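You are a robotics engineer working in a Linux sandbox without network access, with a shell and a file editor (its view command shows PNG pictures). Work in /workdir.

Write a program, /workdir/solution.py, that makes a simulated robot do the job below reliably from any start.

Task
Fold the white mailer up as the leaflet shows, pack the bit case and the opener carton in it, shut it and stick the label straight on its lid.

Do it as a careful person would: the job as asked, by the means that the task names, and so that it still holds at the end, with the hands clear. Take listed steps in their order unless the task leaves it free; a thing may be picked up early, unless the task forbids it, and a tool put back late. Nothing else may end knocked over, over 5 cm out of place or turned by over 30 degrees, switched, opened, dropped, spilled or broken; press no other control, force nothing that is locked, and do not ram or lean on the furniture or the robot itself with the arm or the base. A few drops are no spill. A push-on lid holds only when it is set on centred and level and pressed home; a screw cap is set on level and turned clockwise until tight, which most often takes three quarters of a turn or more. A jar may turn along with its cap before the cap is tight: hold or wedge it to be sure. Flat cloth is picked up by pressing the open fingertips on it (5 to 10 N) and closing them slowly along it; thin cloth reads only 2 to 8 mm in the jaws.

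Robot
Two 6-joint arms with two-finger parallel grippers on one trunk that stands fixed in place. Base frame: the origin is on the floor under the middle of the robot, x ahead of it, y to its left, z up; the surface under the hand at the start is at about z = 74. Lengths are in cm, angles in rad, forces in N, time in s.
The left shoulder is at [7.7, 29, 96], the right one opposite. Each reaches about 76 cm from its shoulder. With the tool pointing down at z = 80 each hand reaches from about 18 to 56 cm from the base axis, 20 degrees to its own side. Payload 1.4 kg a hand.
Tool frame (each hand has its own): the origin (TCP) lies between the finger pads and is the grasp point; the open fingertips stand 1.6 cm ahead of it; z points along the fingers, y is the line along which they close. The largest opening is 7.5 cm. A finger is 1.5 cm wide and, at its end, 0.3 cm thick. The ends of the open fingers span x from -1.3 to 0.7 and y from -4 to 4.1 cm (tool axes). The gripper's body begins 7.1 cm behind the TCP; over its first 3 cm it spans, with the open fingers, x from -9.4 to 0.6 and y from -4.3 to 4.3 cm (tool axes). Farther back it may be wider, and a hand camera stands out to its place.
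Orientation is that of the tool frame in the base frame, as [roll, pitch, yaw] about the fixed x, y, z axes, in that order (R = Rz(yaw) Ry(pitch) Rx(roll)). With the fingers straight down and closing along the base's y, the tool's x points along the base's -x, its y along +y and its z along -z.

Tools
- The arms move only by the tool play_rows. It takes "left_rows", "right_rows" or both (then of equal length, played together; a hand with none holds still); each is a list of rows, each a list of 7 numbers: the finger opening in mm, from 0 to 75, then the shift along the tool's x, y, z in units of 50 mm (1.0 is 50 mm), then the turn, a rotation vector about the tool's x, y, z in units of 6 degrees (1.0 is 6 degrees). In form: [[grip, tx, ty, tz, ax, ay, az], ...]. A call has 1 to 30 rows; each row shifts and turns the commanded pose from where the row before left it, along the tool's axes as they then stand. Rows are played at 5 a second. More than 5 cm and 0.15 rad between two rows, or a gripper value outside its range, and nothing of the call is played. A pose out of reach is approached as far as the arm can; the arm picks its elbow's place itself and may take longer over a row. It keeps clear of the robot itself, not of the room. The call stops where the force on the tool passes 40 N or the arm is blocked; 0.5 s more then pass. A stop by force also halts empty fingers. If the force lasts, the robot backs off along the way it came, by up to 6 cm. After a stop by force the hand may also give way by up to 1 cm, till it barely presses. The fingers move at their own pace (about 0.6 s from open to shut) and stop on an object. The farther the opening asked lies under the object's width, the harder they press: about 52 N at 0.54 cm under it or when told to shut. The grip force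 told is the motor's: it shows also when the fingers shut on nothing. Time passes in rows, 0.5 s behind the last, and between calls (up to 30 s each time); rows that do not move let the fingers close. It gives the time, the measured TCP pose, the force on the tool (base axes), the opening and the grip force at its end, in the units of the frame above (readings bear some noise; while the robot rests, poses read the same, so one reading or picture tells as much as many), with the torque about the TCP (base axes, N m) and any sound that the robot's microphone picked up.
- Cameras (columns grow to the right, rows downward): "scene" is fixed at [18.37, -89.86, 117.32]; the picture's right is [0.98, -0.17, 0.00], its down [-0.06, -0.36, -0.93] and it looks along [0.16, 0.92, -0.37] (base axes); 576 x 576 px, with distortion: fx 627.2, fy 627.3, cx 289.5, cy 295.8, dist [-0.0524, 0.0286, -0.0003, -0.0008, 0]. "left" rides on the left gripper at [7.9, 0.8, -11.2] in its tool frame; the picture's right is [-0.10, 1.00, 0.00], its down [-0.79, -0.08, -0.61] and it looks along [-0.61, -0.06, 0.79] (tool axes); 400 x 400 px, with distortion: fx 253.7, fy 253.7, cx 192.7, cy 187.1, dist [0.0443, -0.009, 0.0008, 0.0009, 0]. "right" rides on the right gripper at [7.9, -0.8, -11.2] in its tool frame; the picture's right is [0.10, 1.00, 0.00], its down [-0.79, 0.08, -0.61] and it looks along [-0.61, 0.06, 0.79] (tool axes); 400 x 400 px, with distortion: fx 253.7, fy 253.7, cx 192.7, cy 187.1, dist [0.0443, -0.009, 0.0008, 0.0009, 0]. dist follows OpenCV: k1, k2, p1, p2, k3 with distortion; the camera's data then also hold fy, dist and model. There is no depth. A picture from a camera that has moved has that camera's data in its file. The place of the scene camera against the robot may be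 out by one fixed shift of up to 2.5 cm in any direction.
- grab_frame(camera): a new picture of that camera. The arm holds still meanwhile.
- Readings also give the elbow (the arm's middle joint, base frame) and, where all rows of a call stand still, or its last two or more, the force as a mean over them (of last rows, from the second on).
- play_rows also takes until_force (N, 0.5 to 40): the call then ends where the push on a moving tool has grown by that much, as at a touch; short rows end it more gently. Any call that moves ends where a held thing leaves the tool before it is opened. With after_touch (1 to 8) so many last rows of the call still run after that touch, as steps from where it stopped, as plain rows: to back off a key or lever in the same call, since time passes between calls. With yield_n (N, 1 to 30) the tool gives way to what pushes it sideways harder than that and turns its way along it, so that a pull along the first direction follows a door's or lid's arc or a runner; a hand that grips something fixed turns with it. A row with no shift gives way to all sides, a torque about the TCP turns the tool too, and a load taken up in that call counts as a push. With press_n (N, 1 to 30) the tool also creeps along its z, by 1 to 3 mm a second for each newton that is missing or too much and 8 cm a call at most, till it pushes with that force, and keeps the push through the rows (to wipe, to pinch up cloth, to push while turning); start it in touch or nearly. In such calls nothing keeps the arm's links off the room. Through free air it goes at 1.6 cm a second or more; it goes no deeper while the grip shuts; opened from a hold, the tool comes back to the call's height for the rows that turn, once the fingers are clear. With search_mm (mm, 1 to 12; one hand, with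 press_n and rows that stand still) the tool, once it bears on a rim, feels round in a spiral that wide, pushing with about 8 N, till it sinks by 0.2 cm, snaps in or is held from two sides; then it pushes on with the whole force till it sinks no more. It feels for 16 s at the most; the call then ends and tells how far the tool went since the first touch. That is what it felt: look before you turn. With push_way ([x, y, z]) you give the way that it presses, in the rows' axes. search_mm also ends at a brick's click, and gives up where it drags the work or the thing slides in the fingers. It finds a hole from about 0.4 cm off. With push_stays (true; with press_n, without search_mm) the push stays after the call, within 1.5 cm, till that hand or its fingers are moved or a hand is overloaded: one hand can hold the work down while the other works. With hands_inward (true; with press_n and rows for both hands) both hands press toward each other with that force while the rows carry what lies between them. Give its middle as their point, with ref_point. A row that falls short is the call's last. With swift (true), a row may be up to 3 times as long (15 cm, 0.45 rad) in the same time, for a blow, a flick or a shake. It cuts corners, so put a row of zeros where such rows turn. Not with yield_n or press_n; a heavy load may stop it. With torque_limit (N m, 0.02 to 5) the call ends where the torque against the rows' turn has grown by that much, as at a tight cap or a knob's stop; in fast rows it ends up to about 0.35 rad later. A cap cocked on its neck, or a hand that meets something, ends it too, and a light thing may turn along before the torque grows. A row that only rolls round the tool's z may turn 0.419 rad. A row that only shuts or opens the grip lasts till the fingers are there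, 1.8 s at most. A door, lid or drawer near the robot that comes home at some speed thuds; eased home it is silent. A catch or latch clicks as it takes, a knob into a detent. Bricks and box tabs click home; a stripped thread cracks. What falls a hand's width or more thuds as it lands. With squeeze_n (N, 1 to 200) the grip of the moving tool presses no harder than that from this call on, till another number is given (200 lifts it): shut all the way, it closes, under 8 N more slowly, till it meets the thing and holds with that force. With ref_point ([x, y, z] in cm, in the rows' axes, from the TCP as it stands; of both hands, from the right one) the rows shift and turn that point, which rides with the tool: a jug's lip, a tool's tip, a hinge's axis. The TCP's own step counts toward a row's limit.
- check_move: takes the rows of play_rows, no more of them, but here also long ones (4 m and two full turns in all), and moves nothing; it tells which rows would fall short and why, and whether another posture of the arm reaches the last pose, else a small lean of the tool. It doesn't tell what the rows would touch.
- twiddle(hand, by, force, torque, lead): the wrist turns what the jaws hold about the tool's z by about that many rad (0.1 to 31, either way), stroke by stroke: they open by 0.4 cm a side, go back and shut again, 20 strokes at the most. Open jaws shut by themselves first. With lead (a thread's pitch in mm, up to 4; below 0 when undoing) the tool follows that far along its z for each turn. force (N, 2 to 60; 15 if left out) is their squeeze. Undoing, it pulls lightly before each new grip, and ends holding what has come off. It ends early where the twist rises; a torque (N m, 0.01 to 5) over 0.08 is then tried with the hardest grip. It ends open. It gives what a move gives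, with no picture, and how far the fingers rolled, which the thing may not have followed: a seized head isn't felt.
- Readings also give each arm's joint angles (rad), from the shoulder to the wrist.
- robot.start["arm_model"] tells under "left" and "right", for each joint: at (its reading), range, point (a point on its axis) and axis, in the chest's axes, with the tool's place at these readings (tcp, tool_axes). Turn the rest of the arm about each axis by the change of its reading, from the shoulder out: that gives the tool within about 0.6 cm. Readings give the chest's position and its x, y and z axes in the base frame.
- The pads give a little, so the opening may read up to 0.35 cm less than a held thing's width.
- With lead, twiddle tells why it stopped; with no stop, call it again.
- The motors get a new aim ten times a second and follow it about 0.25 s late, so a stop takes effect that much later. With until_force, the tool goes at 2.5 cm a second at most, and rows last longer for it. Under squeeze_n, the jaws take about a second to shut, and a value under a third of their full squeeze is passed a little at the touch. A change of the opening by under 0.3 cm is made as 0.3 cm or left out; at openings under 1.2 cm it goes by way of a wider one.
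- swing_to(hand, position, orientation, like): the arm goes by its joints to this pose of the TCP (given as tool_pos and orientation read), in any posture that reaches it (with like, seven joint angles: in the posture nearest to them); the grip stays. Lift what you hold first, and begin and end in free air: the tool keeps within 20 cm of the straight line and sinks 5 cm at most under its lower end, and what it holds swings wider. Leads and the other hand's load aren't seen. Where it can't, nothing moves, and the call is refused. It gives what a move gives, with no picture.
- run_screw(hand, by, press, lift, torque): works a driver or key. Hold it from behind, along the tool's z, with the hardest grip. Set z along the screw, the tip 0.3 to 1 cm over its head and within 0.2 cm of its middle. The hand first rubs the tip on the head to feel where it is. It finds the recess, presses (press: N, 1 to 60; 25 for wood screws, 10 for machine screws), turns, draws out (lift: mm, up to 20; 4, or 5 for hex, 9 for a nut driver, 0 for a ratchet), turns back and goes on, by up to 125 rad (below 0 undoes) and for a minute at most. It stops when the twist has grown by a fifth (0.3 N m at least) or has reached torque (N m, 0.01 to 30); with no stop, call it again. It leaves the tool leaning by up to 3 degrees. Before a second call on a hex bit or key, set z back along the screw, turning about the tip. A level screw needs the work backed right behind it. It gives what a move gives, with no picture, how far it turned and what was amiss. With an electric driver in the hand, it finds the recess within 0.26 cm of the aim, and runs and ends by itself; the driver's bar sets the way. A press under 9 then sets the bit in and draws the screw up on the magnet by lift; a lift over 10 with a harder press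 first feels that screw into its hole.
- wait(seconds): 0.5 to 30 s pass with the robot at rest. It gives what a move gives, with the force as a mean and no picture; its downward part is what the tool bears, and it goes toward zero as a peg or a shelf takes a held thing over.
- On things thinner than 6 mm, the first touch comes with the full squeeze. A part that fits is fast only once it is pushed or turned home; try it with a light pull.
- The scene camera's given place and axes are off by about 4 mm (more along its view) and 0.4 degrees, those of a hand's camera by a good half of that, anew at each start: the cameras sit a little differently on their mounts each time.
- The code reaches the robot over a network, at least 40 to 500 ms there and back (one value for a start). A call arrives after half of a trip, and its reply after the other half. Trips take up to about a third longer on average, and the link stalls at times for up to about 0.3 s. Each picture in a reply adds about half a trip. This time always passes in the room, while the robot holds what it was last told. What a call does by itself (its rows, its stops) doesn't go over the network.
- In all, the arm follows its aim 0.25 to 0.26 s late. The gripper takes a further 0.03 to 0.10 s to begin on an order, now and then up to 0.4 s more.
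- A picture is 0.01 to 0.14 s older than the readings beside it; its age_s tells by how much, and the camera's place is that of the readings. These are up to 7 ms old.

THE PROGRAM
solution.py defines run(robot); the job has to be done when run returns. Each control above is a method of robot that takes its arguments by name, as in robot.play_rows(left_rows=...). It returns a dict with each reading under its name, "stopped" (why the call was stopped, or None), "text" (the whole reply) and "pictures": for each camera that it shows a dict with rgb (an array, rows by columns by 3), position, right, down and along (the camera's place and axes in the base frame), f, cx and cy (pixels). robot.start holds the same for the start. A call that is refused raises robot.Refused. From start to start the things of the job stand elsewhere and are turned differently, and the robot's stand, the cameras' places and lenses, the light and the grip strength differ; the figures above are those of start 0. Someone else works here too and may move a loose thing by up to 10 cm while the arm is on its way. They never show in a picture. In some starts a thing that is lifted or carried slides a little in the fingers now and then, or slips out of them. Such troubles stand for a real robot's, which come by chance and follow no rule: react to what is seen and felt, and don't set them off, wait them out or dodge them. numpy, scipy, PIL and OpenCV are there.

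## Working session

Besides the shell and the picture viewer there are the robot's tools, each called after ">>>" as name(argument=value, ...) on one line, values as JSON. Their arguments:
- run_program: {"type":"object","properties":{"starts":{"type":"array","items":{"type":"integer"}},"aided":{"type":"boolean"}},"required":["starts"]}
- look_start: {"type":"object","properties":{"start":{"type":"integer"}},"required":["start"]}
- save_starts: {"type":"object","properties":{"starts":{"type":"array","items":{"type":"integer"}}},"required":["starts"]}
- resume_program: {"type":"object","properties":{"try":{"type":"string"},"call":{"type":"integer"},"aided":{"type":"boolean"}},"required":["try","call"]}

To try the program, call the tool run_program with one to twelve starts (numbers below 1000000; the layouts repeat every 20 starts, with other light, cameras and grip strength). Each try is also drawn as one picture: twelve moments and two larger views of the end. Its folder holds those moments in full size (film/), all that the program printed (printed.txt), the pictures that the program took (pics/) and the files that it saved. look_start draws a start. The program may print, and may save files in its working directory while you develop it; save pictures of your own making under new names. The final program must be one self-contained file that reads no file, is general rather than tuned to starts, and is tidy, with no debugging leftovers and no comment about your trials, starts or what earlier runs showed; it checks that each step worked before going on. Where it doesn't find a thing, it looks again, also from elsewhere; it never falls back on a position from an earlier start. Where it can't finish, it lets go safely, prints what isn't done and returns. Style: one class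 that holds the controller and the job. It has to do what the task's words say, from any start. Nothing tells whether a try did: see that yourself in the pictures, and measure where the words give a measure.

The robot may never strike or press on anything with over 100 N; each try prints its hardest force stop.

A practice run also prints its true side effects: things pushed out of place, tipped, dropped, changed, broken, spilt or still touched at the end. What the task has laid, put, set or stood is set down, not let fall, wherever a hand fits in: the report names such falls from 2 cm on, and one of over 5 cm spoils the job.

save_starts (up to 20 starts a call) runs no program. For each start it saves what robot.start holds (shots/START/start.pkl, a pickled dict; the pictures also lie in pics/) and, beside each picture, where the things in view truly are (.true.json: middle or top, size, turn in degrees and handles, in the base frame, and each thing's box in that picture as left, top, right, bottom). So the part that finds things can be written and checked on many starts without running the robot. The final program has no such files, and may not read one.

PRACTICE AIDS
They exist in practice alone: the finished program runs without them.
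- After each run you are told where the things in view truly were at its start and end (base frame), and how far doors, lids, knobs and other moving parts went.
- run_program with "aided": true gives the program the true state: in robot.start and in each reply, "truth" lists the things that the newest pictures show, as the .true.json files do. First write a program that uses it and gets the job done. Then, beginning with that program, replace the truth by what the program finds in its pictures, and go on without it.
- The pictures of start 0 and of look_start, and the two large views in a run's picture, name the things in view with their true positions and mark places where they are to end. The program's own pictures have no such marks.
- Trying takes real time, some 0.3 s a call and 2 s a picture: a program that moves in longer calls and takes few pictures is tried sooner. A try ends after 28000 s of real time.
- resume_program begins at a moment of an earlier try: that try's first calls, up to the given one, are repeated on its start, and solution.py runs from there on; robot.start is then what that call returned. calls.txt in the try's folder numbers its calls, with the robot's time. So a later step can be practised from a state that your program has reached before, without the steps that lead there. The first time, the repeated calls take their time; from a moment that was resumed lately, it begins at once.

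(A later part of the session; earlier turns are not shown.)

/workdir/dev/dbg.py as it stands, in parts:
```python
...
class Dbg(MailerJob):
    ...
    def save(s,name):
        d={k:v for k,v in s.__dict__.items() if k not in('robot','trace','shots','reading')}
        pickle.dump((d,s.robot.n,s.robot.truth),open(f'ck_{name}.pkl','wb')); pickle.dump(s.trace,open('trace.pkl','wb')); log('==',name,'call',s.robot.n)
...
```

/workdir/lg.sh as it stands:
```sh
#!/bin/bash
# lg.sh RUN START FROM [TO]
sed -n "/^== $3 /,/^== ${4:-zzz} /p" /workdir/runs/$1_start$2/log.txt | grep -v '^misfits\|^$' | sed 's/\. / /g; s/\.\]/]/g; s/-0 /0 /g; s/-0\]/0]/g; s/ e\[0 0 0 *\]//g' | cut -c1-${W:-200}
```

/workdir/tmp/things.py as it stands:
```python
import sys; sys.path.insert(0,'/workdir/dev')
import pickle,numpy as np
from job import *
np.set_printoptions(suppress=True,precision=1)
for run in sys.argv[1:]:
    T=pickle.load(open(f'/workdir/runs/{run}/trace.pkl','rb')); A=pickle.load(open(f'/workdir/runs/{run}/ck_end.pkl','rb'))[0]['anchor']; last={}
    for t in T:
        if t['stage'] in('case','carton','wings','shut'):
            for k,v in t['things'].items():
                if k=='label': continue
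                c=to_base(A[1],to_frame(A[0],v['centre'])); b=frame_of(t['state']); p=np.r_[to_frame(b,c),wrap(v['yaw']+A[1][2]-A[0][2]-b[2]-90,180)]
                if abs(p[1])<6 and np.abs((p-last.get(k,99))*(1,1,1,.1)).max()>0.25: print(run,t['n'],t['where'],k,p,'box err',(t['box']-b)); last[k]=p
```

```bash
cd /workdir && sed -n 360,700p src/4_steps.py; cat dev/dbg.py
```

```text
    def fold_side(self, hand):
        ears = {f'{hand} {wall} ear': (-40, 0, 45, 85) for wall in ('front', 'back')}
        if self.folds[f'{hand} outer'] < 80:
            (self.hold_by_front if hand == LEFT else self.hold_by_side)()
            self.withdraw(hand)
            self.look()
            if min(self.folds[ear] for ear in ears) < 65:
                self.fold_ears(hand)
                self.withdraw(hand)
                self.look(ears)
                self.expect(min(self.folds[ear] for ear in ears) > 55, f'the {hand} ears spring back')
            self.clicks = 0
            self.raise_flap(hand)
            self.roll_flap(hand)
            self.seat_tabs(hand)
            self.withdraw(hand)
            self.look(side_doubts(hand))
        self.expect(self.folds[f'{hand} outer'] > 80, f'the {hand} side wall does not lock')

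    def hold_by_front(self):
        """The right hand, pinching the front wall, puts the box in its first place and holds it down."""
        if not self.holds(RIGHT):
            self.take_front_wall()
        self.go(RIGHT, front_pinch(92, 1))
        self.box = FIRST_PLACE + (1, 0, 0)
        self.go(RIGHT, front_pinch(92, 1), front_pinch(92, 15), step=1)

    def hold_by_side(self, target=SECOND_PLACE):
        """The left hand, pinching the side wall, takes the box to the target frame and holds it down."""
        if not self.holds(LEFT, 0.6, 1.3):
            self.fly(LEFT, side_pinch(LEFT, 11), side_pinch(LEFT, 8), grip=35)
            self.go(LEFT, side_pinch(LEFT))
            self.pinch(LEFT, 'the side wall', 0.6, 1.3)
        if self.holds(RIGHT):
            self.go(RIGHT, front_pinch(90), grip=30)
            self.go(RIGHT, front_pinch(90, radius=9), (vec(-8, -16, 14), tool(45, 20)), free=True)
        elif target[1] < self.box[1]:
            self.fly(RIGHT, sided(RIGHT, *PARKED), frame=target)
        self.go(LEFT, side_pinch(LEFT, 3.6))
        self.box = target.copy()
        self.go(LEFT, side_pinch(LEFT, 3.6), side_pinch(LEFT), side_pinch(LEFT, force=12), step=2)
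        self.expect(self.holds(LEFT, 0.6, 1.3), 'the side wall slipped from the fingers')

    # ------------------------------------------------------------ tuck flap, packing, wings, shutting

    def crease_tuck(self):
        self.withdraw(RIGHT, to=PARKED)
        self.hold_by_side(TUCK_PLACE)
        self.withdraw(RIGHT)
        self.look()
        back, lid = self.lid_angles()
        self.fly(RIGHT, tuck_pinch(back, lid, 32, 4, -16), tuck_pinch(back, lid, 32, y=-11), grip=75, step=2.5)
        self.go(RIGHT, tuck_pinch(back, lid, 32), step=1.5)
        self.pinch(RIGHT, 'the tuck flap')
        self.go(RIGHT, *[tuck_pinch(back, lid + (47 - lid) * part, 32 + 78 * part) for part in np.linspace(0.1, 1, 10)])
        self.wait(3)
        self.go(RIGHT, *[tuck_pinch(back, 47 + (lid - 47) * part, 110 - 48 * part) for part in np.linspace(0.2, 1, 5)])
        self.set_grip(30, RIGHT)
        self.go(RIGHT, tuck_pinch(back, lid, 62, 5, -12), free=True)
        self.folds['tuck'] = 58
        self.withdraw(RIGHT)
        self.look({'tuck': (0, 20, 40, 60)})
        self.expect(self.folds['tuck'] > 45, 'the tuck flap springs back')

    def stand_box(self):
        """Leave the box standing in its last place, with both hands free to look at it."""
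        self.withdraw(*[hand for hand in HANDS if not self.holds(hand, most=1.3)])
        if not self.holds(LEFT, most=1.3):
            self.look()
        if self.holds(LEFT, most=1.3) or (np.abs(self.box - LAST_PLACE) > (2.5, 3.5, 10)).any():
            self.hold_by_side(LAST_PLACE)
            self.go(LEFT, side_pinch(LEFT))
            self.set_grip(35, LEFT)
            self.go(LEFT, side_pinch(LEFT, 11), free=True)
            self.withdraw(*HANDS)
            self.look()

    def pack(self, name, level):
        self.stand_box()
        self.withdraw(RIGHT, to=PARKED)
        inside_box, axes = vec(*to_base(self.box, 0.3 * EX)[:2], self.box[2] - 90), tool(90, 15)
        if np.linalg.norm(self.items[name][:2] - self.box[:2]) > 7:
            axes, inside_box = self.pick(name, inside_box)
            beside = to_frame(inside_box, to_base(self.box, (-2, 20.5, 3.7))), axes
            self.carry([*self.swing(LEFT, beside, inside_box), shifted(beside, z=6), (9.7 * EZ, axes)], inside_box)
            self.set_down(inside_box, level)
        else:
            self.fly(LEFT, (12 * EZ, axes), grip=75, frame=inside_box)
        seen = spot(self.shoot(LEFT), name)
        self.go(LEFT, shifted(self.aim(LEFT), x=-1, y=18), step=4, free=True)
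        if not seen or np.linalg.norm(seen[0][:2] - self.box[:2]) > 5:
            self.items[name] = vec(*to_base(self.box, 20 * EY)[:2], 0)
            self.expect(False, f'the {name} is not in the box')

    def crease_wings(self):
        """Pinch both wings and twist each in turn, while the other hand steadies the lid."""
        back, lid = self.lid_angles()

        def wing(hand, angle, **offsets):
            return wing_pinch(hand, back, lid, angle, **offsets)

        self.both(lambda hand: self.swing(hand, wing(hand, 28, aside=3.5, along=11)) + [wing(hand, 28, aside=2)],
                  grip=75)
        self.both(lambda hand: [wing(hand, 28), wing(hand, 35)], step=1.2)
        self.set_grip(0, LEFT, RIGHT)
        self.expect(self.holds(LEFT) and self.holds(RIGHT), 'a hand missed its wing')
        self.move({LEFT: [wing(LEFT, angle) for angle in np.linspace(45, 120, 9)], RIGHT: [wing(RIGHT, 40)]})
        self.wait(3)
        self.move({LEFT: [wing(LEFT, angle) for angle in np.linspace(110, 45, 8)],
                   RIGHT: [wing(RIGHT, angle) for angle in np.linspace(40, 120, 9)]})
        self.wait(3)
        self.move({LEFT: [wing(LEFT, angle) for angle in np.linspace(50, 65, 6)],
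                   RIGHT: [wing(RIGHT, angle) for angle in np.linspace(110, 65, 6)]})
        self.set_grip(30, LEFT, RIGHT)
        self.both(lambda hand: [wing(hand, 65, depth=8), wing(hand, 50, depth=10)], free=True)
        self.folds.update({'left wing': 62, 'right wing': 62})

    def flatten_wings(self):
        """Clamp both wings against the lid, so that they stay at a right angle, and crease the lid forwards."""
        back, lid = self.lid_angles()

        def clamp(places, grip=None, **options):
            ways = {hand: [wing_clamp(hand, back, *place, grip) for place in places] for hand in HANDS}
            self.both(lambda hand: [way for way, _ in ways[hand]], grip=ways[LEFT][-1][1], **options)

        clamp([(lid, 11.5, 3.5)], 55)
        clamp([(lid, 8.5, 3.5), (lid, 6.1, 3.3)], 55, step=1)
        for y, over in ((5.6, 2.8), (5, 2), (4.6, 1.3)):
            clamp([(lid, y, over)], step=0.5)
        for first, last in ((lid + 8, 85), (93, 110), (115, 135)):
            clamp([(angle, 4.6, 1.3) for angle in np.linspace(first, last, 4)])
        self.wait(4)
        clamp([(130, 5.8, 2.8), (120, 8, 3.2), (115, 10, 3.2)], 40, step=1.2)
        self.both(lambda hand: [shifted(self.aim(hand), y=SIDE[hand], z=5)], free=True)
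        self.folds.update({'back': 87, 'lid': 16, 'left wing': 95, 'right wing': 95})

    def fold_wings(self):
        wings = {f'{hand} wing': (10, 40, 65, 95) for hand in HANDS}
        self.stand_box()
        if min(self.folds[wing] for wing in wings) < 45:
            self.crease_wings()
            self.look()
        self.flatten_wings()
        self.withdraw(*HANDS)
        self.look(wings)
        self.expect(min(self.folds[wing] for wing in wings) > 83, 'the wings spring back')

    def lower_lid(self):
        """Lower the lid with the left hand while the right steers the tuck flap in behind the front wall."""
        back, lid = 88, self.lid_angles()[1]
        tuck = self.folds['tuck'] if lid < 128 else 50
        start = tuck_push(back, lid, tuck, 1.2)
        self.move({LEFT: self.swing(LEFT, (vec(10, 12, 14), tool(-90, 45))) + [lid_push(back, lid, off=2.5)],
                   RIGHT: self.swing(RIGHT, shifted(start, y=-14, z=1)) + [shifted(start, y=-4, z=2)]},
                  grip=0, free=True)
        if lid < 128:
            self.go(RIGHT, shifted(start, z=0.7), *[tuck_push(back, angle, tuck + 0.35 * (angle - lid), 1.2)
                                                    for angle in np.linspace(lid, 126, 5)], step=1)
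            self.go(LEFT, lid_push(back, 122, off=2), lid_push(back, 122), lid_push(back, 128), step=0.8)
            self.move({LEFT: [lid_push(back, angle) for angle in (132, 136, 140)],
                       RIGHT: [tuck_push(back, angle, tuck + 8, 1.2) for angle in (130, 132, 134)]}, step=0.8)
        else:
            self.go(LEFT, lid_push(back, 140), step=0.8)
        self.move({LEFT: [lid_push(back, 140)],
                   RIGHT: [tuck_push(back, 136, tuck - 12, 2.5), tuck_push(back, 139, tuck - 10),
                           *[tuck_push(back, 139, angle) for angle in np.linspace(tuck, 118, 6)]]}, step=0.7, free=True)
        for angle, bend, radius in ((142, 120, 3.8), (147, 120, 3.6), (152, 118, 3.3), (156, 114, 2.9), (159, 109, 2.5)):
            self.move({LEFT: [lid_push(back, angle + 1.5)], RIGHT: [tuck_push(back, angle, bend, radius)]},
                      step=0.5, free=True)
        self.go(RIGHT, shifted(self.aim(RIGHT), x=-2, z=0.6), (vec(-8, -8, 12), self.aim(RIGHT)[1]), step=1)
        self.go(LEFT, *[lid_push(back, angle) for angle in (167, 174, 180)], lid_push(back, 180, 15), step=0.5)
        self.wait(6)
        self.go(LEFT, *[lid_push(back, angle) for angle in (180, 170, 160, 130)], step=0.7)
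        self.folds.update({'back': 89, 'lid': 92, 'tuck': 88, 'left wing': 90, 'right wing': 90})

    def shut(self):
        if self.folds['lid'] < 82:
            self.lower_lid()
            self.withdraw(*HANDS)
            self.look(LID_DOUBTS)
        self.expect(self.folds['lid'] > 82, 'the lid does not stay shut')

    # ------------------------------------------------------------ the label

    def label_grasp(self, label):
        """The droop and the hold that leave the right arm most room both to peel the label and to lay it."""
        def room(choice):
            grip = vec(LABEL_GRIP, 0, LABEL_HEIGHT), label_axes(choice[0], choice[1][2])
            peel = [shifted(grip, x=x, z=z) for x, z in ((-4, 4), (-4, 0.8), (0, 0), (1, 8))]
            lay = [label_way(*choice, 7), label_way(*choice, 0.7), shifted(label_way(*choice, 1.8), x=-3)]
            return min(self.slack(RIGHT, peel, label), self.slack(RIGHT, lay, self.box), 0.2) - choice[0] / 500

        return max(((droop, vec(LABEL_GRIP, 0, skew)) for droop in range(25, 61, 5) for skew in range(10, 56, 5)),
                   key=room)

    def peel_label(self):
        label = self.find(RIGHT, 'label')
        droop, hold = self.label_grasp(label)
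        grip = vec(LABEL_GRIP, 0, LABEL_HEIGHT), label_axes(droop, hold[2])
        self.fly(RIGHT, shifted(grip, x=-4, z=4), shifted(grip, x=-4, z=0.8), grip=30, frame=label)
        self.go(RIGHT, shifted(grip, x=-2, z=0.3), grip, step=0.8, frame=label, until_force=20)
        self.set_grip(0, RIGHT)
        self.go(RIGHT, *[shifted(grip, x=x, z=z) for x, z in ((0, 1), (0.3, 2.5), (0.8, 4.5), (1, 7), (0, 9))],
                step=0.6, frame=label)
        shot = self.shoot(RIGHT)
        points = to_base(label, list(itertools.product((1, 2, 3), (-2, 0, 2), [LABEL_HEIGHT])))
        self.expect((sample(shot['light'], project(shot, points)) > 0).mean() < 0.3, 'the label stayed on its feeder')
        self.label_hold = droop, hold

    def measure_hold(self, hold):
        """Show the label to the left camera, to see how it really sits in the right hand."""
        self.fly(RIGHT, (vec(40, -9, 11), rot_z(65) @ label_axes(18, 0)), step=2.5, frame=ORIGIN)
        point, axes = self.tip(RIGHT, ORIGIN)
        plane = axes @ label_axes(0, hold[2]).T @ rot_y(4)
        for view in (tool(-60, 20), tool(-35, 18)):
            self.fly(LEFT, (point - hold[0] * plane[:, 0] - 12 * view[:, 2], view), grip=75, frame=ORIGIN)
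            seen = spot(seen_from(self.shoot_past_fingers(LEFT), point + TABLE * EZ, plane), 'label')
            if seen and seen[1] < 0.8 and np.linalg.norm(seen[0][:2] - VIEW_CENTRE[:2]) < 5:
                hold = vec(*to_frame(seen[0], VIEW_CENTRE)[:2], hold[2] - seen[0][2])
                break
        self.withdraw(LEFT)
        return hold

    def lay_label(self):
        """Lay the label down from its far end, hold that end down with the left hand and let go."""
        droop, hold = self.label_hold
        hold = self.measure_hold(hold)
        self.look()
        self.fly(RIGHT, label_way(droop, hold, 8), step=2.5)
        touch = (SIZES['label'][0] / 2 - hold[0]) * sin(droop)
        self.go(RIGHT, *[label_way(droop, hold, height) for height in np.linspace(touch + 0.5, 0.7, 5)], step=0.5)
        self.fly(LEFT, lid_touch(LEFT, 3, 9, 5), lid_touch(LEFT, 2.8, z=2), grip=0)
        self.go(LEFT, lid_touch(LEFT, 2.8), lid_touch(LEFT, 2.8, force=6), step=0.6)
        release = label_way(droop, hold, 1.2)
        self.go(RIGHT, release, grip=12)
        self.label_hold = None
        self.go(RIGHT, shifted(release, x=-3, z=0.6), step=0.5, free=True)
        self.go(RIGHT, shifted(release, x=-3, z=4), free=True)

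    def stick_label(self):
        """Lay the label, rub it flat while the right hand holds the box, and see that its print is on the lid."""
        if self.label_hold:
            self.lay_label()
        self.withdraw(RIGHT)
        self.press(RIGHT, [lid_touch(RIGHT, 0, -6, 4), lid_touch(RIGHT, 0, -5.4)], 13, grip=0)
        for y in (0, 1.8, -1.8):
            self.go(LEFT, *[lid_touch(LEFT, x, y, z, force) for x, z, force in (
                (3.2, 0.8, 0), (3.2, 0, 0), (3.2, 0, 4), (-3.6, 0, 4), (-3.6, 0, 0), (-3.6, 0.8, 0))], step=1)
        self.go(LEFT, lid_touch(LEFT, -3, z=3), lid_touch(LEFT, 0, 12, 8), free=True)
        self.go(RIGHT, lid_touch(RIGHT, 0, -5.4), lid_touch(RIGHT, 0, -6, 4), free=True)
        self.withdraw(*HANDS)
        self.look(LID_DOUBTS)
        self.expect(self.folds['lid'] > 82, 'the lid has come open')
        centre = to_base(self.box, LABEL_PLACE)
        self.fly(LEFT, self.overlook(LEFT, centre - TABLE * EZ, 12), frame=ORIGIN)
        shot = seen_from(self.shoot(LEFT), centre, rot_z(self.box[2]))
        light = top_view(shot, shot['light'], VIEW_CENTRE[0] + np.arange(-4, 4, 0.1), np.arange(-3, 3, 0.1), 0)
        self.withdraw(LEFT)
        self.expect((light < cv2.blur(light, (15, 15)) - 0.1).mean() > 0.04, 'the label is not seen on the lid')

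    # ------------------------------------------------------------ the whole job

    def prepare(self):
        self.find_blank()
        self.survey(WIDE_STATIONS)

    def square_blank(self):
        self.centre()
        self.survey(CLOSE_STATIONS)

    def steps(self):
        """Each step's name, its method, and the angles at which a failed attempt may leave its folds."""
        return [
            ('find the mailer', self.prepare, None),
            ('make room', self.clear_table, None),
            ('square the mailer', self.square_blank, None),
            ('fold the back wall', self.fold_back_wall,
             {'back': range(0, 110, 12), 'lid': range(-30, 31, 15), **WING_DOUBTS}),
            ('fold the front wall', self.fold_front_wall, {'front': range(0, 110, 12)}),
            ('fold the left side', lambda: self.fold_side(LEFT), side_doubts(LEFT)),
            ('fold the right side', lambda: self.fold_side(RIGHT), side_doubts(RIGHT)),
            ('crease the tuck flap', self.crease_tuck, {'tuck': range(0, 70, 15)}),
            ('pack the bit case', lambda: self.pack('bit case', CARD), {}),
            ('pack the opener carton', lambda: self.pack('opener carton', CARD + SIZES['bit case'][2]), {}),
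            ('fold the wings', self.fold_wings,
             {'lid': range(-30, 31, 15), **{f'{hand} wing': (10, 40, 65, 95) for hand in HANDS}}),
            ('shut the lid', self.shut, LID_DOUBTS),
            ('peel the label', self.peel_label, {}),
            ('stick the label on', self.stick_label, None)]

    def let_go(self):
        """Put back what is being carried and take both hands off the work."""
        if self.carried:
            name, axes = self.carried
            self.carry([shifted(self.tip(LEFT), z=10 - self.tip(LEFT)[0][2])], self.box)
            self.carry(self.swing(LEFT, (10 * EZ, axes), self.items[name]), self.items[name])
            self.set_down(self.items[name], 0)
        for hand in HANDS:
            self.back_out(hand)

    def attempt(self, name, *actions):
        try:
            for action in actions:
                action()
        except (RuntimeError, self.robot.Refused) as trouble:
            print(f'Trying to {name}: {trouble}.')
            return False
        return True

    def complete(self, name, step, doubts):
        """Do a step; after a failure, let go, see how things stand and take it up again."""
        def review():
            if doubts is not None:
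                self.withdraw(*HANDS)
                self.look(doubts)

        return self.attempt(name, step) or any(self.attempt(name, self.let_go, review, step) for _ in range(5))

    def run(self):
        steps = self.steps()
        while steps and self.complete(*steps[0]):
            del steps[0]
        if steps:
            any(self.attempt('let go', self.let_go) for _ in range(3))
            print('Not done: ' + ', '.join(name for name, *_ in steps) + '.')


def run(robot):
    MailerJob(robot).run()
"""development harness: logging, checkpoints, truth for look()"""
import sys,os,re,pickle,inspect,builtins,traceback,time,copy
sys.path.insert(0,'/workdir/dev')
import job
from job import *
np.set_printoptions(suppress=True,precision=1,linewidth=220)
NAME={'front':'front wall','back':'back wall','lid':'lid','tuck':'tuck flap'}
for h in HANDS: NAME.update({f'{h} {a}':f'{h} {b}' for a,b in (('front ear','front ear'),('back ear','back ear'),('wing','lid wing'),('outer','outer wall'),('top','wall top'),('inner','inner wall'))})
SHORT={k:k.replace('left ','L').replace('right ','R').replace('front ear','fe').replace('back ear','be') for k in NAME}
KEYS='prepare clear square back front left right tuck case carton wings shut peel label'.split()
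PLUMB={'expect','look','dump','carry','find','survey','shoot_past_fingers','move','go','both','fly','press','set_grip','pinch','withdraw','play','g','<lambda>','log_call','clamp','wait','shoot','<dictcomp>','<listcomp>'}
_log=open('log.txt','w')
def log(*a): builtins.print(*a,file=_log,flush=True)
class Count:
    def __init__(s,r): s._r=r; s.n=0; s.start=r.start; s.Refused=r.Refused; s.truth={}; s.fresh=set(); s.upd(r.start); s.clock=0
    def upd(s,r):
        s.clock=r.get('clock',0) or getattr(s,'clock',0); s.fresh=set()
        for t in r.get('truth') or []: k=t['name'].replace('white mailer ',''); s.truth[k]=t; s.fresh.add(k)
    def __getattr__(s,k):
        f=getattr(s._r,k)
        def g(**kw):
            s.n+=1; r=f(**kw); s.upd(r); return r
        return g
def true_frame(T):
    m=T['white mailer']; yaw=wrap(m['yaw']+90,180); est=[(yaw,1/0.3)]
    return vec(*m['centre'][:2],yaw)
class Dbg(MailerJob):
    use_truth=True
    def __init__(s,robot):
        super().__init__(Count(robot)); s.anchor=None; s.trace=[]; s.stage=''; s.nlook=0; s.shots=[]; s.last={}
    @property
    def aided(s): return bool(s.robot.truth)
    def true_box(s):
        T=s.robot.truth; f=true_frame(T); ys=[f[2]]; w=[1.]
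        for k in ('front wall','back wall','left outer wall','right outer wall'):
            if k in s.robot.fresh:
                a=T[k]['axis']; ys.append(f[2]+wrap(np.degrees(np.arctan2(a[1],a[0]))-f[2],90)); w.append(1.)
        f[2]=np.average(ys,weights=w); return f
    def mine(s,f):
        if s.anchor is None: return f
        t,m=s.anchor; return vec(*to_base(m,to_frame(t,(f[0],f[1],TABLE)))[:2],f[2]+m[2]-t[2])
    def true_state(s):
        T=s.robot.truth; st={k:T[v]['now'] for k,v in NAME.items() if v in T}; st.update(zip(('x','y','yaw'),s.mine(s.true_box()))); return st
    def where(s):
        for f in inspect.stack(0)[1:]:
            if f.function not in PLUMB and f.function!='where': return f'{f.function}:{f.lineno}'
    def report(s):
        if not s.aided: return ''
        st=s.true_state(); b=frame_of(st); out=[f"{SHORT[k]}{'' if NAME[k] in s.robot.fresh else '?'} {st[k]:.0f}" for k in NAME if k in st and abs(st[k]-s.last.get(k,0))>1.5]
        for k in NAME:
            if k in st and abs(st[k]-s.last.get(k,0))>1.5: s.last[k]=st[k]
        d=np.r_[to_frame(s.box,(b[0],b[1],TABLE))[:2],b[2]-s.box[2]]; tilt=s.robot.truth['white mailer']['tilt']
        if np.abs((d-s.last.get('box',ORIGIN))*(1,1,0.2)).max()>0.15 or tilt: out.append(f'box{d}'+(f't{tilt}' if tilt else '')); s.last['box']=d
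        return '| '+' '.join(out) if out else ''
    def log_call(s,hands,stop=None):
        r=s.reading; t=f"{s.robot.n} [{r['clock']:.0f}] {s.where()}"
        for h in hands:
            p,R=s.tip(h); a=s.aim(h); t+=f" {h[0].upper()}{p} e{p-a[0]} F{(rot_z(-s.box[2])@r[h+'_contact_force']).round().astype(int)} o{r[h+'_opening']}"
        odd=[l[:130] for l in r['text'].split('\n') if not l.startswith(('left_','right_','chest','clock','stops so far','truth')) and 'joints allow' not in l and 'changed by as much' not in l and l.strip()]
        log(re.sub(r'\[ +','[',re.sub(r'  +',' ',t)),s.report(),*(['!!',stop] if stop else []),*odd)
        s.trace.append(dict(n=s.robot.n,stage=s.stage,where=s.where(),box=s.box.copy(),tips={h:s.tip(h,ORIGIN) for h in HANDS},open={h:s.opening(h) for h in HANDS},state=s.true_state() if s.aided else None,
            things={k:s.robot.truth[k] for k in SIZES if k in s.robot.fresh},reading={k:v for k,v in r.items() if k not in('pictures','truth','text')}))
    def play(s,path,**o):
        stop=super().play(path,**o); s.log_call(list(path[0]),stop); return stop
    def wait(s,t): super().wait(t); s.log_call([])
    def shoot(s,c):
        shot=super().shoot(c); s.shots.append(shot); s.fresh_truth=getattr(s,'fresh_truth',set())|s.robot.fresh; return shot
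    def dump(s,tag,**kw):
        slim=[{k:v for k,v in x.items() if k not in('hue','green','light')} for x in s.shots]; s.shots=[]; s.nlook+=1
        pickle.dump(dict(shots=slim,stage=s.stage,where=s.where(),hues=s.wood_hues,errors=s.errors,truth=s.true_state() if s.aided else None,fresh=s.fresh_truth,things={k:s.robot.truth.get(k) for k in SIZES},anchor=s.anchor,
            tips={h:s.tip(h,ORIGIN) for h in HANDS},open={h:s.opening(h) for h in HANDS},**kw),open(f'{tag}_{s.robot.n:03d}.pkl','wb')); s.fresh_truth=set()
    def survey(s,stations):
        s.shots=[]; cal=job.calibrate
        def spy(*a):
            out=cal(*a); log('misfits',[m['camera'][0] for m,*_ in a[0]],out[2]); return out
        job.calibrate=spy
        try: super().survey(stations)
        finally: job.calibrate=cal; s.dump('survey',box=s.box.copy())
        if s.aided: s.anchor=(s.true_box(),s.box.copy()); log('anchor',s.anchor)
        for h in HANDS: log(h,np.degrees(s.errors[h][:6]),s.errors[h][6:]/ERROR_SPREAD[6:])
    def find(s,hand,name,near=None):
        s.shots=[]
        try:
            f=super().find(hand,name,near)
            if s.aided and name in s.robot.truth:
                t=s.robot.truth[name]; g=s.mine(vec(*t['centre'][:2],t['yaw']+90*(name=='label'))); log('found',name,f,'error',(f-g)[:2].round(2).tolist(),round(wrap(f[2]-g[2],180),1),'pictures',len(s.shots))
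            return f
        finally: s.dump('find',name=name)
    def look(s,doubts=None):
        s.shots=[]; prior=dict(s.folds,x=s.box[0],y=s.box[1],yaw=s.box[2]); fe,mo=job.fit_edges,job.match_outline; q=[]
        def spy(*a):
            out=fe(*a); q.append(f'{(np.abs(out[2])<0.7).sum()}/{len(out[2])}'); return out
        def spy2(*a):
            out=mo(*a); q.append(f'w{out[1]:.2f}'); return out
        job.fit_edges,job.match_outline=spy,spy2
        try: super().look(doubts)
        finally:
            job.fit_edges,job.match_outline=fe,mo; s.dump('look',prior=prior,doubts=doubts,result=dict(s.folds,x=s.box[0],y=s.box[1],yaw=s.box[2]))
            t=f"{s.robot.n} LOOK {s.where()} {s.box} "+' '.join(f'{SHORT[k]}{v:.0f}' for k,v in s.folds.items() if k in SHORT and abs(v-prior[k])>2.5)+' '+' '.join(q)
            if s.aided:
                st=s.true_state(); t+=f' ERR {s.box-frame_of(st)} '+' '.join(f'{SHORT[k]}{s.folds[k]-st[k]:+.0f}' for k in NAME if k in st and abs(s.folds[k]-st[k])>3.5)
            log(re.sub(r'\[ +','[',re.sub(r'  +',' ',t)))
    def attempt(s,name,*actions):
        def wrapped(a):
            def f():
                try: a()
                except (RuntimeError,s.robot.Refused) as e:
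                    log('!!!! FAIL',name,e,[f'{x.name}:{x.lineno}' for x in traceback.extract_tb(e.__traceback__)[1:] if x.name not in PLUMB]); pickle.dump(s.trace,open('trace.pkl','wb'))
                    s.shots=[]; s.shoot('scene'); s.dump('fail'); raise
            return f
        return super().attempt(name,*map(wrapped,actions))
    def steps(s): return [x for x,k in zip(super().steps(),KEYS) if k in s.todo]
    def complete(s,name,*a):
        s.stage=KEYS[[x[0] for x in MailerJob.steps(s)].index(name)]; s.save(s.stage); return super().complete(name,*a)
    def measure_hold(s,hold):
        s.shots=[]; out=super().measure_hold(hold); n=len(s.shots); s.dump('hold'); t=s.robot.truth.get('label'); p,R=s.tip(RIGHT,ORIGIN); F=R@label_axes(0,hold[2]).T
        log('HOLD',hold,out,'pictures',n,*(['true skew',round(np.degrees(np.arctan2(F[1,0],F[0,0]))+hold[2]-(t['yaw']+90),1),t['centre'],t['tilt'],p] if t else [])); return out
    def stick_label(s):
        try: super().stick_label()
        finally:
            s.dump('done')
            if s.aided: t=s.robot.truth['label']; b=s.true_box(); log('LABEL',to_frame(b,t['centre']),round(wrap(t['yaw']+90-b[2],180),1),t['tilt'])
    def look_flat(s):
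        super().look_flat(); s.shots=[]; log('FLAT',s.box,s.report())
    def save(s,name):
        d={k:v for k,v in s.__dict__.items() if k not in('robot','trace','shots','reading')}
        pickle.dump((d,s.robot.n,s.robot.truth),open(f'ck_{name}.pkl','wb')); pickle.dump(s.trace,open('trace.pkl','wb')); log('==',name,'call',s.robot.n)
    def load(s,run,name):
        d,s.robot.n,s.robot.truth=pickle.load(open(f'/workdir/runs/{run}/ck_{name}.pkl','rb')); s.robot.upd(s.robot.start); s.__dict__.update(d)
def run_stages(robot,resume=None,upto='label',cls=Dbg,**attrs):
    j=cls(robot); first=0
    if resume: j.load(*resume); first=KEYS.index(resume[1])
    j.__dict__.update(attrs); j.todo=KEYS[first:KEYS.index(upto)+1]
    try: j.run(); j.save('end')
    except Exception as e:
        log(traceback.format_exc()[-900:]); print('CRASH',j.stage,repr(e)); pickle.dump(j.trace,open('trace.pkl','wb'))
```

```bash
cd /workdir && ls tmp | grep -i -E 'leaf|instr' ; ls; cat runs/120_start13/printed.txt | tail -20; ./lg.sh 120 9 395 427 | cut -c1-260
```

```text
build.sh
crop.sh
dev
last.sh
lg.sh
pics
runs
sheet.sh
shots
solution.py
src
src_c13
src_c14
start0
sum.sh
tmp
Trying to shut the lid: the lid does not stay shut.
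Trying to shut the lid: the lid does not stay shut.
Trying to shut the lid: the lid does not stay shut.
Trying to shut the lid: the lid does not stay shut.
Trying to shut the lid: the lid does not stay shut.
Trying to shut the lid: the lid does not stay shut.
Not done: shut the lid, peel the label, stick the label on.
```

```bash
cd /workdir && cat lg.sh; ls tmp | tr '\n' ' ' | cut -c1-1500; ls start0/pics; ls pics | head
```

```text
#!/bin/bash
# lg.sh RUN START FROM [TO]
sed -n "/^== $3 /,/^== ${4:-zzz} /p" /workdir/runs/$1_start$2/log.txt | grep -v '^misfits\|^$' | sed 's/\. / /g; s/\.\]/]/g; s/-0 /0 /g; s/-0\]/0]/g; s/ e\[0 0 0 *\]//g' | cut -c1-${W:-200}
a.png b.png body.py c1.py c2.py c3.py c4.py cal.pkl col.py col2.py design.pkl design.py design2.py design3.py eas.py f56.png h1.py h2.py k.py lay.pkl lb.png lb.py lb2.py log.txt mask.py mk_sight.py models.pkl ms.pkl ms.py ms10.py ms2.py ms3.py ms4.py ms5.py ms6.py ms7.py ms8.py ms9.py note o1.txt o2.txt p1.py q.py r1.py r2.py r3.py r4.py r5.py s1.py s1.txt s2.txt sc.pkl sc0.png sc1.png sc2.png sc3.png scan.py scan2.py sight.pkl sight2.pkl sight3.pkl st_D.pkl st_D2.pkl st_E.pkl st_E3.pkl st_P2.pkl st_T.pkl st_T2.pkl st_T3.pkl st_back.pkl st_back2.pkl st_both.pkl st_click.pkl st_ears.pkl st_ears2.pkl st_ears3.pkl st_ears4.pkl st_end.pkl st_front.pkl st_half.pkl st_half2.pkl st_half3.pkl st_half4.pkl st_held.pkl st_in5.pkl st_left3.pkl st_lid.pkl st_noear.pkl st_packed4.pkl st_packed5.pkl st_peeled.pkl st_pinch3.pkl st_ratchet.pkl st_right4.pkl st_roll.pkl st_roof.pkl st_rside.pkl st_scoop.pkl st_scoop2.pkl st_scoop3.pkl st_scoop4.pkl st_seat3.pkl st_seat4.pkl st_shut5.pkl st_side.pkl st_tapped.pkl st_tip.pkl st_wing.pkl st_wings4.pkl st_wings5.pkl st_wrenched4.pkl st_wrenched5.pkl stations.pkl t.py t1.py t_cal.py t_cal2.py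 t_tip.py things.py v.png v.py walls.png 
000_left.json
000_left.png
000_right.json
000_right.png
000_scene.json
000_scene.png
```

```bash
cd /workdir && cat tmp/note | head -30; ./lg.sh 120 9 wings shut; ls runs/120_start9/pics | tr '\n' ' '
```

```text
== wings call 395
396 [582] stand_box:1555 L[-1.1 21 15 ] e[-0.1 0 0 ] F[5 1 1] o7.5 R[-1.2 -20.9 15.1] e[-0.2 0.1 0.1] F[-5 -2 0] o7.5 
399 LOOK stand_box:1557 [39.4 9.2 6.2] w0.07 279/357 ERR [0.2 -0.1 -0.1] tuck-6 Router-4
400 [586] crease_wings:1590 L[8.1 11.6 11.6] e[-0.2 -0.1 0.3] F[-1 2 2] o7.5 R[8.4 -11.8 11.5] e[0 -0.1 0.3] F[2 -2 2] o7.5 
401 [588] crease_wings:1592 L[7.8 9.7 11.5] e[-0.3 0.1 0.1] F[4 0 -2] o7.5 R[8.3 -9.8 11.3] e[0.1 -0.2 -0.1] F[3 1 -4] o7.5 
402 [589] crease_wings:1593 L[8 9.7 11.5] e[-0.2 0.1 0.2] F[0 1 0] o0.21 R[8.1 -9.6 11.7] e[0 0.1 0.3] F[0 0 -1] o0.21 | Lwing 34 Rwing 34 box[-0.4  0.6  1.2]
403 [593] crease_wings:1595 L[7.7 7.7 12 ] e[-0.1 0.5 0.3] F[0 5 0] o0.21 R[8 -9.4 11.8] e[-0.1 0.2 0.3] F[0 -1 1] o0.21 | Lwing 119 Rwing 40 box[-0.4  0.6  1.9]t1
404 [597] crease_wings:1596 | box[-0.3  0.6  1.9]t1
405 [601] crease_wings:1597 L[7.9 9.4 11.8] e[0 0 0.3] F[2 -2 1] o0.21 R[7.9 -6.8 12.1] e[0.2 0.5 0.4] F[-7 -4 1] o0.21 | Lwing 42 Rwing 120 box[-0.4  0.2  2.6]t1
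406 [605] crease_wings:1599 | box[-0.4  0.2  2.6]t1
407 [608] crease_wings:1600 L[7.9 9 11.9] e[0.2 0.1 0.2] F[3 -1 -2] o0.21 R[7.9 -8.8 12.2] e[0.2 0.1 0.4] F[0 1 4] o0.21 | lid -26 Lwing 63 Rwing 66 box[-0.1  0.4  1.9]t1
408 [609] crease_wings:1602 L[7.9 9 11.9] e[0.2 0.1 0.2] F[1 0 0] o3.01 R[7.8 -8.9 12 ] e[0.1 0 0.3] F[1 1 1] o3.01 
409 [610] crease_wings:1603 L[2.7 14.8 15.2] e[0.1 0.2 0.1] F[-3 -2 0] o3.01 R[2.7 -14.7 15.2] e[0 -0.1 0.1] F[1 1 2] o3.01 
412 LOOK fold_wings:1630 [39.2 9.5 7.6] lid-23 Rwing65 w0.06 179/242 ERR [-0.1 -0.1 -0.5] tuck-6 Router-4
413 [613] flatten_wings:1614 L[7.7 12.1 10.9] e[-0.2 0 0 ] F[-5 -2 2] o5.52 R[7.9 -12.1 11 ] e[0.1 0 0 ] F[-7 0 2] o5.52 | box[0.1 0.1 0.5]
414 [615] flatten_wings:1615 L[7.8 6.7 10.9] e[-0.3 0.1 0 ] F[-4 0 0] o5.52 R[7.8 -6.8 11.1] e[-0.2 -0.1 0.2] F[-4 -2 1] o5.52 | lid -30 Lwing 118 Rwing 114
415 [616] flatten_wings:1617 L[7.5 6.2 10.9] e[-0.1 0.2 -0.2] F[6 4 -1] o3.52 R[7.8 -6.2 11 ] e[0.1 -0.3 -0.1] F[4 -3 -1] o3.52 | lid -25 Lwing 134 Rwing 123
416 [617] flatten_wings:1617 L[7.9 5.4 10.7] e[-0.2 0.1 -0.1] F[-4 1 1] o2.83 R[8.2 -5.6 10.8] e[0.2 -0.3 0 ] F[1 -3 0] o2.85 | Lwing 152 Rwing 134 box[0.1 0.1 1.4]
417 [618] flatten_wings:1617 L[8.3 5.1 10.6] e[-0.1 0.2 -0.1] F[-5 3 2] o2.23 R[8.5 -5.2 10.6] e[0.2 -0.4 -0.1] F[-4 -4 1] o2.0 | Lwing 162 Rwing 152 box[0.1 0.1 0.5]
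418 [620] flatten_wings:1619 L[6 4.7 11.1] e[-0.4 0 -0.1] F[4 1 -2] o2.09 R[6.5 -5 11 ] e[0.2 -0.2 -0.2] F[6 -1 -2] o2.0 | lid -1 tuck 56 Rwing 156 box[0.1 0.1 1.9]
419 [621] flatten_wings:1619 L[3.8 4.6 10.7] e[-0.2 0 -0.1] F[-2 0 0] o1.5 R[4.3 -4.8 10.7] e[0.2 -0.2 -0.1] F[3 -1 0] o1.54 | lid 22 tuck 53 Lwing 165 Rwing 161
420 [623] flatten_wings:1619 L[2.1 4.5 9.5] e[-0.3 -0.1 0.1] F[1 2 5] o1.52 R[2.4 -4.6 9.6] e[0 0 0.2] F[1 -1 2] o1.52 | back 88 lid 41 Lwing 166 Rwing 163
421 [627] flatten_wings:1620 
422 [629] flatten_wings:1621 L[3 10 10.3] e[0 0 0.1] F[-2 -1 1] o4.0 R[3.1 -10 10 ] e[0.1 0 -0.2] F[-2 1 -2] o4.03 | lid 17 Lwing 97 Rwing 96
423 [630] flatten_wings:1622 L[2.9 10.9 14.9] e[-0.2 -0.1 -0.3] F[0 -1 -3] o4.0 R[3.1 -11 15.1] e[0 0 -0.1] F[-2 1 -2] o4.03 
424 [633] fold_wings:1632 L[-0.9 21 15.1] e[0.1 0 0.1] F[-1 -1 -2] o7.5 R[-0.9 -20.8 15 ] e[0.1 0.2 0 ] F[-4 0 -1] o7.5 
427 LOOK fold_wings:1633 [39 10.3 10.2] lid19 Lwing92 Rwing98 w0.10 330/426 ERR [0.1 0 -0.3] Lwing-5 Router-4
== shut call 427
000_left.json 000_left.png 000_right.json 000_right.png 000_scene.json 000_scene.png 001_left.json 001_left.png 002_right.json 002_right.png 003_scene.json 003_scene.png 005_left.json 005_left.png 006_right.json 006_right.png 009_left.json 009_left.png 010_right.json 010_right.png 011_scene.json 011_scene.png 013_left.json 013_left.png 014_right.json 014_right.png 017_left.json 017_left.png 018_right.json 018_right.png 020_left.json 020_left.png 021_right.json 021_right.png 024_left.json 024_left.png 026_left.json 026_left.png 028_left.json 028_left.png 031_left.json 031_left.png 034_left.json 034_left.png 036_left.json 036_left.png 037_scene.json 037_scene.png 044_left.json 044_left.png 046_left.json 046_left.png 048_left.json 048_left.png 051_left.json 051_left.png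 053_left.json 053_left.png 055_left.json 055_left.png 060_left.json 060_left.png 066_left.json 066_left.png 069_left.json 069_left.png 071_left.json 071_left.png 076_left.json 076_left.png 083_left.json 083_left.png 084_right.json 084_right.png 085_scene.json 085_scene.png 092_left.json 092_left.png 093_right.json 093_right.png 094_scene.json 094_scene.png 101_left.json 101_left.png 102_right.json 102_right.png 103_scene.json 103_scene.png 105_left.json 105_left.png 106_right.json 106_right.png 108_left.json 108_left.png 109_right.json 109_right.png 110_scene.json 110_scene.png 112_left.json 112_left.png 113_right.json 113_right.png 115_left.json 115_left.png 116_right.json 116_right.png 119_left.json 119_left.png 120_right.json 120_right.png 122_left.json 122_left.png 123_right.json 123_right.png 125_left.json 125_left.png 126_right.json 126_right.png 129_left.json 129_left.png 130_right.json 130_right.png 133_left.json 133_left.png 134_right.json 134_right.png 135_scene.json 135_scene.png 147_left.json 147_left.png 148_right.json 148_right.png 149_scene.json 149_scene.png 170_left.json 170_left.png 171_right.json 171_right.png 172_scene.json 172_scene.png 175_left.json 175_left.png 176_right.json 176_right.png 177_scene.json 177_scene.png 180_left.json 180_left.png 181_right.json 181_right.png 182_scene.json 182_scene.png 184_left.json 184_left.png 185_right.json 185_right.png 186_scene.json 186_scene.png 200_left.json 200_left.png 201_right.json 201_right.png 202_scene.json 202_scene.png 217_left.json 217_left.png 218_right.json 218_right.png 219_scene.json 219_scene.png 244_left.json 244_left.png 245_right.json 245_right.png 246_scene.json 246_scene.png 257_left.json 257_left.png 258_right.json 258_right.png 259_scene.json 259_scene.png 265_left.json 265_left.png 266_right.json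 266_right.png 267_scene.json 267_scene.png 297_left.json 297_left.png 298_right.json 298_right.png 299_scene.json 299_scene.png 308_left.json 308_left.png 309_right.json 309_right.png 310_scene.json 310_scene.png 321_left.json 321_left.png 322_right.json 322_right.png 323_scene.json 323_scene.png 329_left.json 329_left.png 330_right.json 330_right.png 331_scene.json 331_scene.png 358_left.json 358_left.png 359_right.json 359_right.png 360_scene.json 360_scene.png 366_left.json 366_left.png 367_right.json 367_right.png 368_scene.json 368_scene.png 378_left.json 378_left.png 379_right.json 379_right.png 380_scene.json 380_scene.png 388_left.json 388_left.png 389_right.json 389_right.png 390_scene.json 390_scene.png 393_left.json 393_left.png 395_left.json 395_left.png 397_left.json 397_left.png 401_left.json 401_left.png 405_left.json 405_left.png 409_left.json 409_left.png 410_right.json 410_right.png 411_scene.json 411_scene.png 414_left.json 414_left.png 416_left.json 416_left.png 418_left.json 418_left.png 422_left.json 422_left.png 426_left.json 426_left.png 429_left.json 429_left.png 430_right.json 430_right.png 431_scene.json 431_scene.png 442_left.json 442_left.png 443_right.json 443_right.png 444_scene.json 444_scene.png 457_left.json 457_left.png 458_right.json 458_right.png 459_scene.json 459_scene.png 476_left.json 476_left.png 477_right.json 477_right.png 478_scene.json 478_scene.png 480_right.json 480_right.png 482_right.json 482_right.png 487_right.json 487_right.png 490_left.json 490_left.png 492_left.json 492_left.png 493_right.json 493_right.png 494_scene.json 494_scene.png 516_left.json 516_left.png 517_right.json 517_right.png 518_scene.json 518_scene.png 520_left.json 520_left.png 
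```

```bash
cd /workdir && python3 - <<'E'
from PIL import Image
import glob
fs=['runs/120_start9/pics/%s'%n for n in ('005_left.png','006_right.png','013_left.png','014_right.png','115_left.png','122_left.png')]
W=Image.new('RGB',(1200,800))
for i,f in enumerate(fs): W.paste(Image.open(f).convert('RGB'),(i%3*400,i//3*400))
W.save('tmp/v.png')
E
python3 tmp/things.py 120_start9 120_start10 120_start13 2>&1 | tail -70
```

```text
120_start9 369 pack:1573 bit case [ 0.4 -0.1 10.1 -0.9] box err [ 0.1 -0.1 -0.2]
120_start9 371 set_down:1178 bit case [0.7 0.4 1.4 0.7] box err [-0.  -0.2  0.5]
120_start9 389 pack:1573 opener carton [ 0.4  0.5 10.1 -0.3] box err [ 0.1 -0.  -0.2]
120_start9 391 set_down:1178 opener carton [ 0.3  1.   3.1 -0.3] box err [ 0.1 -0.  -0.2]
120_start9 402 crease_wings:1593 bit case [0.1 0.6 1.3 0.7] box err [ 0.5 -0.6 -1.2]
120_start9 402 crease_wings:1593 opener carton [-0.4  1.2  3.1 -1.3] box err [ 0.5 -0.6 -1.2]
120_start9 415 flatten_wings:1617 opener carton [-0.2  1.5  3.1 -1. ] box err [-0.1 -0.1 -0.5]
120_start9 416 flatten_wings:1617 opener carton [-0.2  1.9  3.1 -0.9] box err [-0.1 -0.1 -1.4]
120_start9 417 flatten_wings:1617 opener carton [-0.2 -1.3  3.1 -3. ] box err [-0.1 -0.1 -0.5]
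120_start9 418 flatten_wings:1619 opener carton [-0.6 -1.4  3.1 -3.4] box err [-0.1 -0.1 -1.9]
120_start9 422 flatten_wings:1621 opener carton [-0.6 -1.1  3.1 -3.9] box err [-0.1 -0.1 -2.4]
120_start9 428 lower_lid:1641 bit case [ 0.1  1.9  1.2 -0.3] box err [ 0.1  0.  -0.3]
120_start9 428 lower_lid:1641 opener carton [-0.3 -1.9  3.1 -4.3] box err [ 0.1  0.  -0.3]
120_start9 439 lower_lid:1659 opener carton [-0.4 -2.3  3.5 -0.1] box err [-0.   0.  -2.1]
120_start10 314 pack:1573 bit case [ 0.4 -0.1 10.1 -0.1] box err [-0.1 -0.1  0.3]
120_start10 316 set_down:1178 bit case [0.2 1.  1.3 0.9] box err [-0.1 -0.1  0.3]
120_start10 334 pack:1573 opener carton [ 0.7  0.4  9.8 -0.1] box err [ 0.  -0.1  0.3]
120_start10 336 set_down:1178 opener carton [ 0.3  1.   3.1 -0.1] box err [ 0.  -0.1  0.3]
120_start10 350 crease_wings:1597 bit case [-0.   1.   1.6  2. ] box err [ 0.7 -0.4 -1.5]
120_start10 350 crease_wings:1597 opener carton [0.2 1.  3.5 0. ] box err [ 0.7 -0.4 -1.5]
120_start10 353 crease_wings:1602 bit case [-0.   1.   1.2  1.8] box err [ 0.7 -0.4 -0.8]
120_start10 353 crease_wings:1602 opener carton [ 0.1  1.1  3.1 -0.2] box err [ 0.7 -0.4 -0.8]
120_start10 381 lower_lid:1656 opener carton [0.1 1.1 3.5 0.7] box err [-0.  0. -1.]
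120_start10 382 lower_lid:1656 opener carton [ 0.   1.3  4.1 -0.3] box err [-0.  0. -1.]
120_start10 384 lower_lid:1659 opener carton [-0.1  1.8  4.7 -1.3] box err [-0.  0. -1.]
120_start10 386 lower_lid:1661 bit case [-0.2  0.8  1.2  2.9] box err [ 1.6 -0.1  0.2]
120_start10 386 lower_lid:1661 opener carton [-0.1  1.6  3.1  2.9] box err [ 1.6 -0.1  0.2]
120_start13 353 pack:1573 bit case [ 0.2 -0.2 10.5 -0.4] box err [-0.1 -0.1 -0.4]
120_start13 355 set_down:1178 bit case [0.1 0.8 1.4 0.6] box err [-0.1 -0.1 -0.4]
120_start13 373 pack:1573 opener carton [ 0.1  0.5 10.2 -0.4] box err [ 0.1 -0.1 -0.4]
120_start13 375 set_down:1178 opener carton [ 0.3  1.2  3.2 -0.4] box err [ 0.1 -0.1 -0.4]
120_start13 386 crease_wings:1593 bit case [-0.2  0.8  1.3  1.9] box err [ 0.8 -0.7 -2.2]
120_start13 388 crease_wings:1596 bit case [-0.2  0.7  1.6  1.6] box err [ 0.7 -0.2 -4.4]
120_start13 389 crease_wings:1597 opener carton [0.1 1.1 3.5 0.9] box err [ 0.6 -0.2 -5.1]
120_start13 391 crease_wings:1600 bit case [-0.2  0.6  1.9  1.9] box err [ 0.6 -0.2 -5.1]
120_start13 392 crease_wings:1602 bit case [-0.3  0.8  1.2  1.7] box err [ 0.3 -0.2 -3.4]
120_start13 392 crease_wings:1602 opener carton [0.1 1.1 3.1 1.7] box err [ 0.3 -0.2 -3.4]
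120_start13 400 flatten_wings:1617 opener carton [0.2 1.7 3.1 2.3] box err [ 0.  -0.1 -2.4]
120_start13 402 flatten_wings:1619 opener carton [-0.   1.6  3.1  2.7] box err [ 0.  -0.1 -1.1]
120_start13 403 flatten_wings:1619 opener carton [-0.5  1.9  3.1  1.7] box err [ 0.  -0.1 -1.1]
120_start13 406 flatten_wings:1621 opener carton [-0.2  2.8  3.1  3.3] box err [ 0.  -0.1 -3.4]
120_start13 412 lower_lid:1641 bit case [-0.5  0.7  1.2  3.7] box err [ 0.1 -0.1 -0.2]
120_start13 412 lower_lid:1641 opener carton [-0.1  1.2  3.1  2.7] box err [ 0.1 -0.1 -0.2]
120_start13 421 lower_lid:1656 opener carton [-0.2  1.5  4.2  1.6] box err [-0.  -0.1 -1.3]
120_start13 423 lower_lid:1659 opener carton [-0.3  2.   4.5 -2.4] box err [ 0.1 -0.1 -1.3]
120_start13 424 lower_lid:1660 bit case [-0.5  0.3  1.2  2.6] box err [ 0.1 -0.1 -1.3]
120_start13 425 lower_lid:1661 opener carton [-0.1  1.7  3.1  4.6] box err [ 2.6  0.4 -4.3]
120_start13 479 back_out:988 bit case [-0.8  0.4  1.2  1.8] box err [ 0.1  0.  -0.5]
120_start13 488 lower_lid:1652 opener carton [-0.4  1.5  3.1  3.4] box err [-0.7 -0.5 -1.7]
```

View /workdir/tmp/v.png

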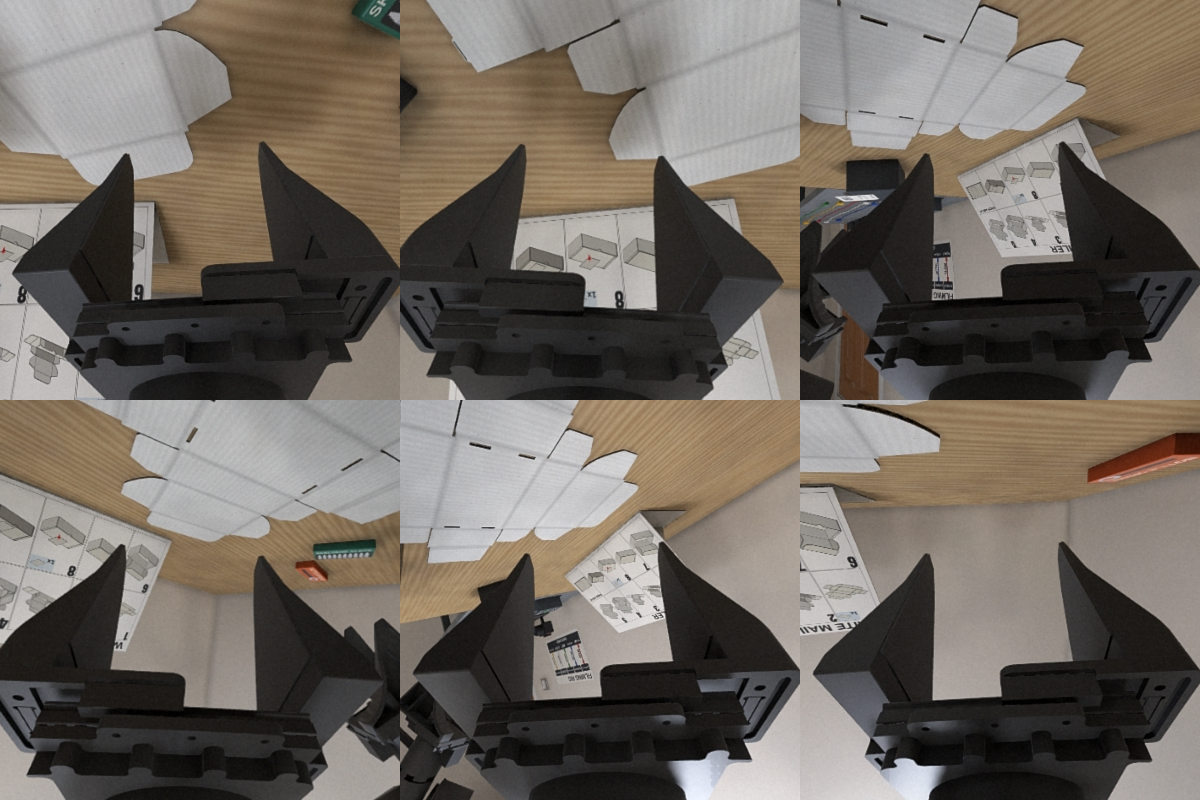

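```bash
cd /workdir && ls runs | head -12; ls runs/002_start0 runs/002_start0/pics runs/003_start0/pics 2>/dev/null | tr '\n' ' ' | cut -c1-1200; find . -iname '*leaf*' | head
```

```text
002_start0
003_start0
004_start0
004_start11
004_start3
005_start0
006_start0
007_start0
008_start11
009_start11
010_start11
011_start11
runs/002_start0: calls.txt film film.png pics printed.txt solution.py  runs/002_start0/pics: 000_left.json 000_left.png 000_right.json 000_right.png 000_scene.json 000_scene.png 008_right.json 008_right.png 009_scene.json 009_scene.png 011_right.json 011_right.png 013_right.json 013_right.png 014_scene.json 014_scene.png 016_right.json 016_right.png 018_right.json 018_right.png  runs/003_start0/pics: 000_left.json 000_left.png 000_right.json 000_right.png 000_scene.json 000_scene.png 003_right.json 003_right.png 006_right.json 006_right.png 008_right.json 008_right.png 011_right.json 011_right.png 013_right.json 013_right.png 015_right.json 015_right.png 018_right.json 018_right.png 020_right.json 020_right.png 022_right.json 022_right.png 026_right.json 026_right.png 028_right.json 028_right.png 031_right.json 031_right.png 
```

```bash
cd /workdir && python3 - <<'E'
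from PIL import Image
fs=['runs/002_start0/pics/%s'%n for n in ('008_right.png','011_right.png','013_right.png','016_right.png','018_right.png')]+['runs/003_start0/pics/003_right.png']
W=Image.new('RGB',(1200,800))
for i,f in enumerate(fs): W.paste(Image.open(f).convert('RGB').rotate(180),(i%3*400,i//3*400))
W.save('tmp/v.png')
E
```

```text
(no output)
```

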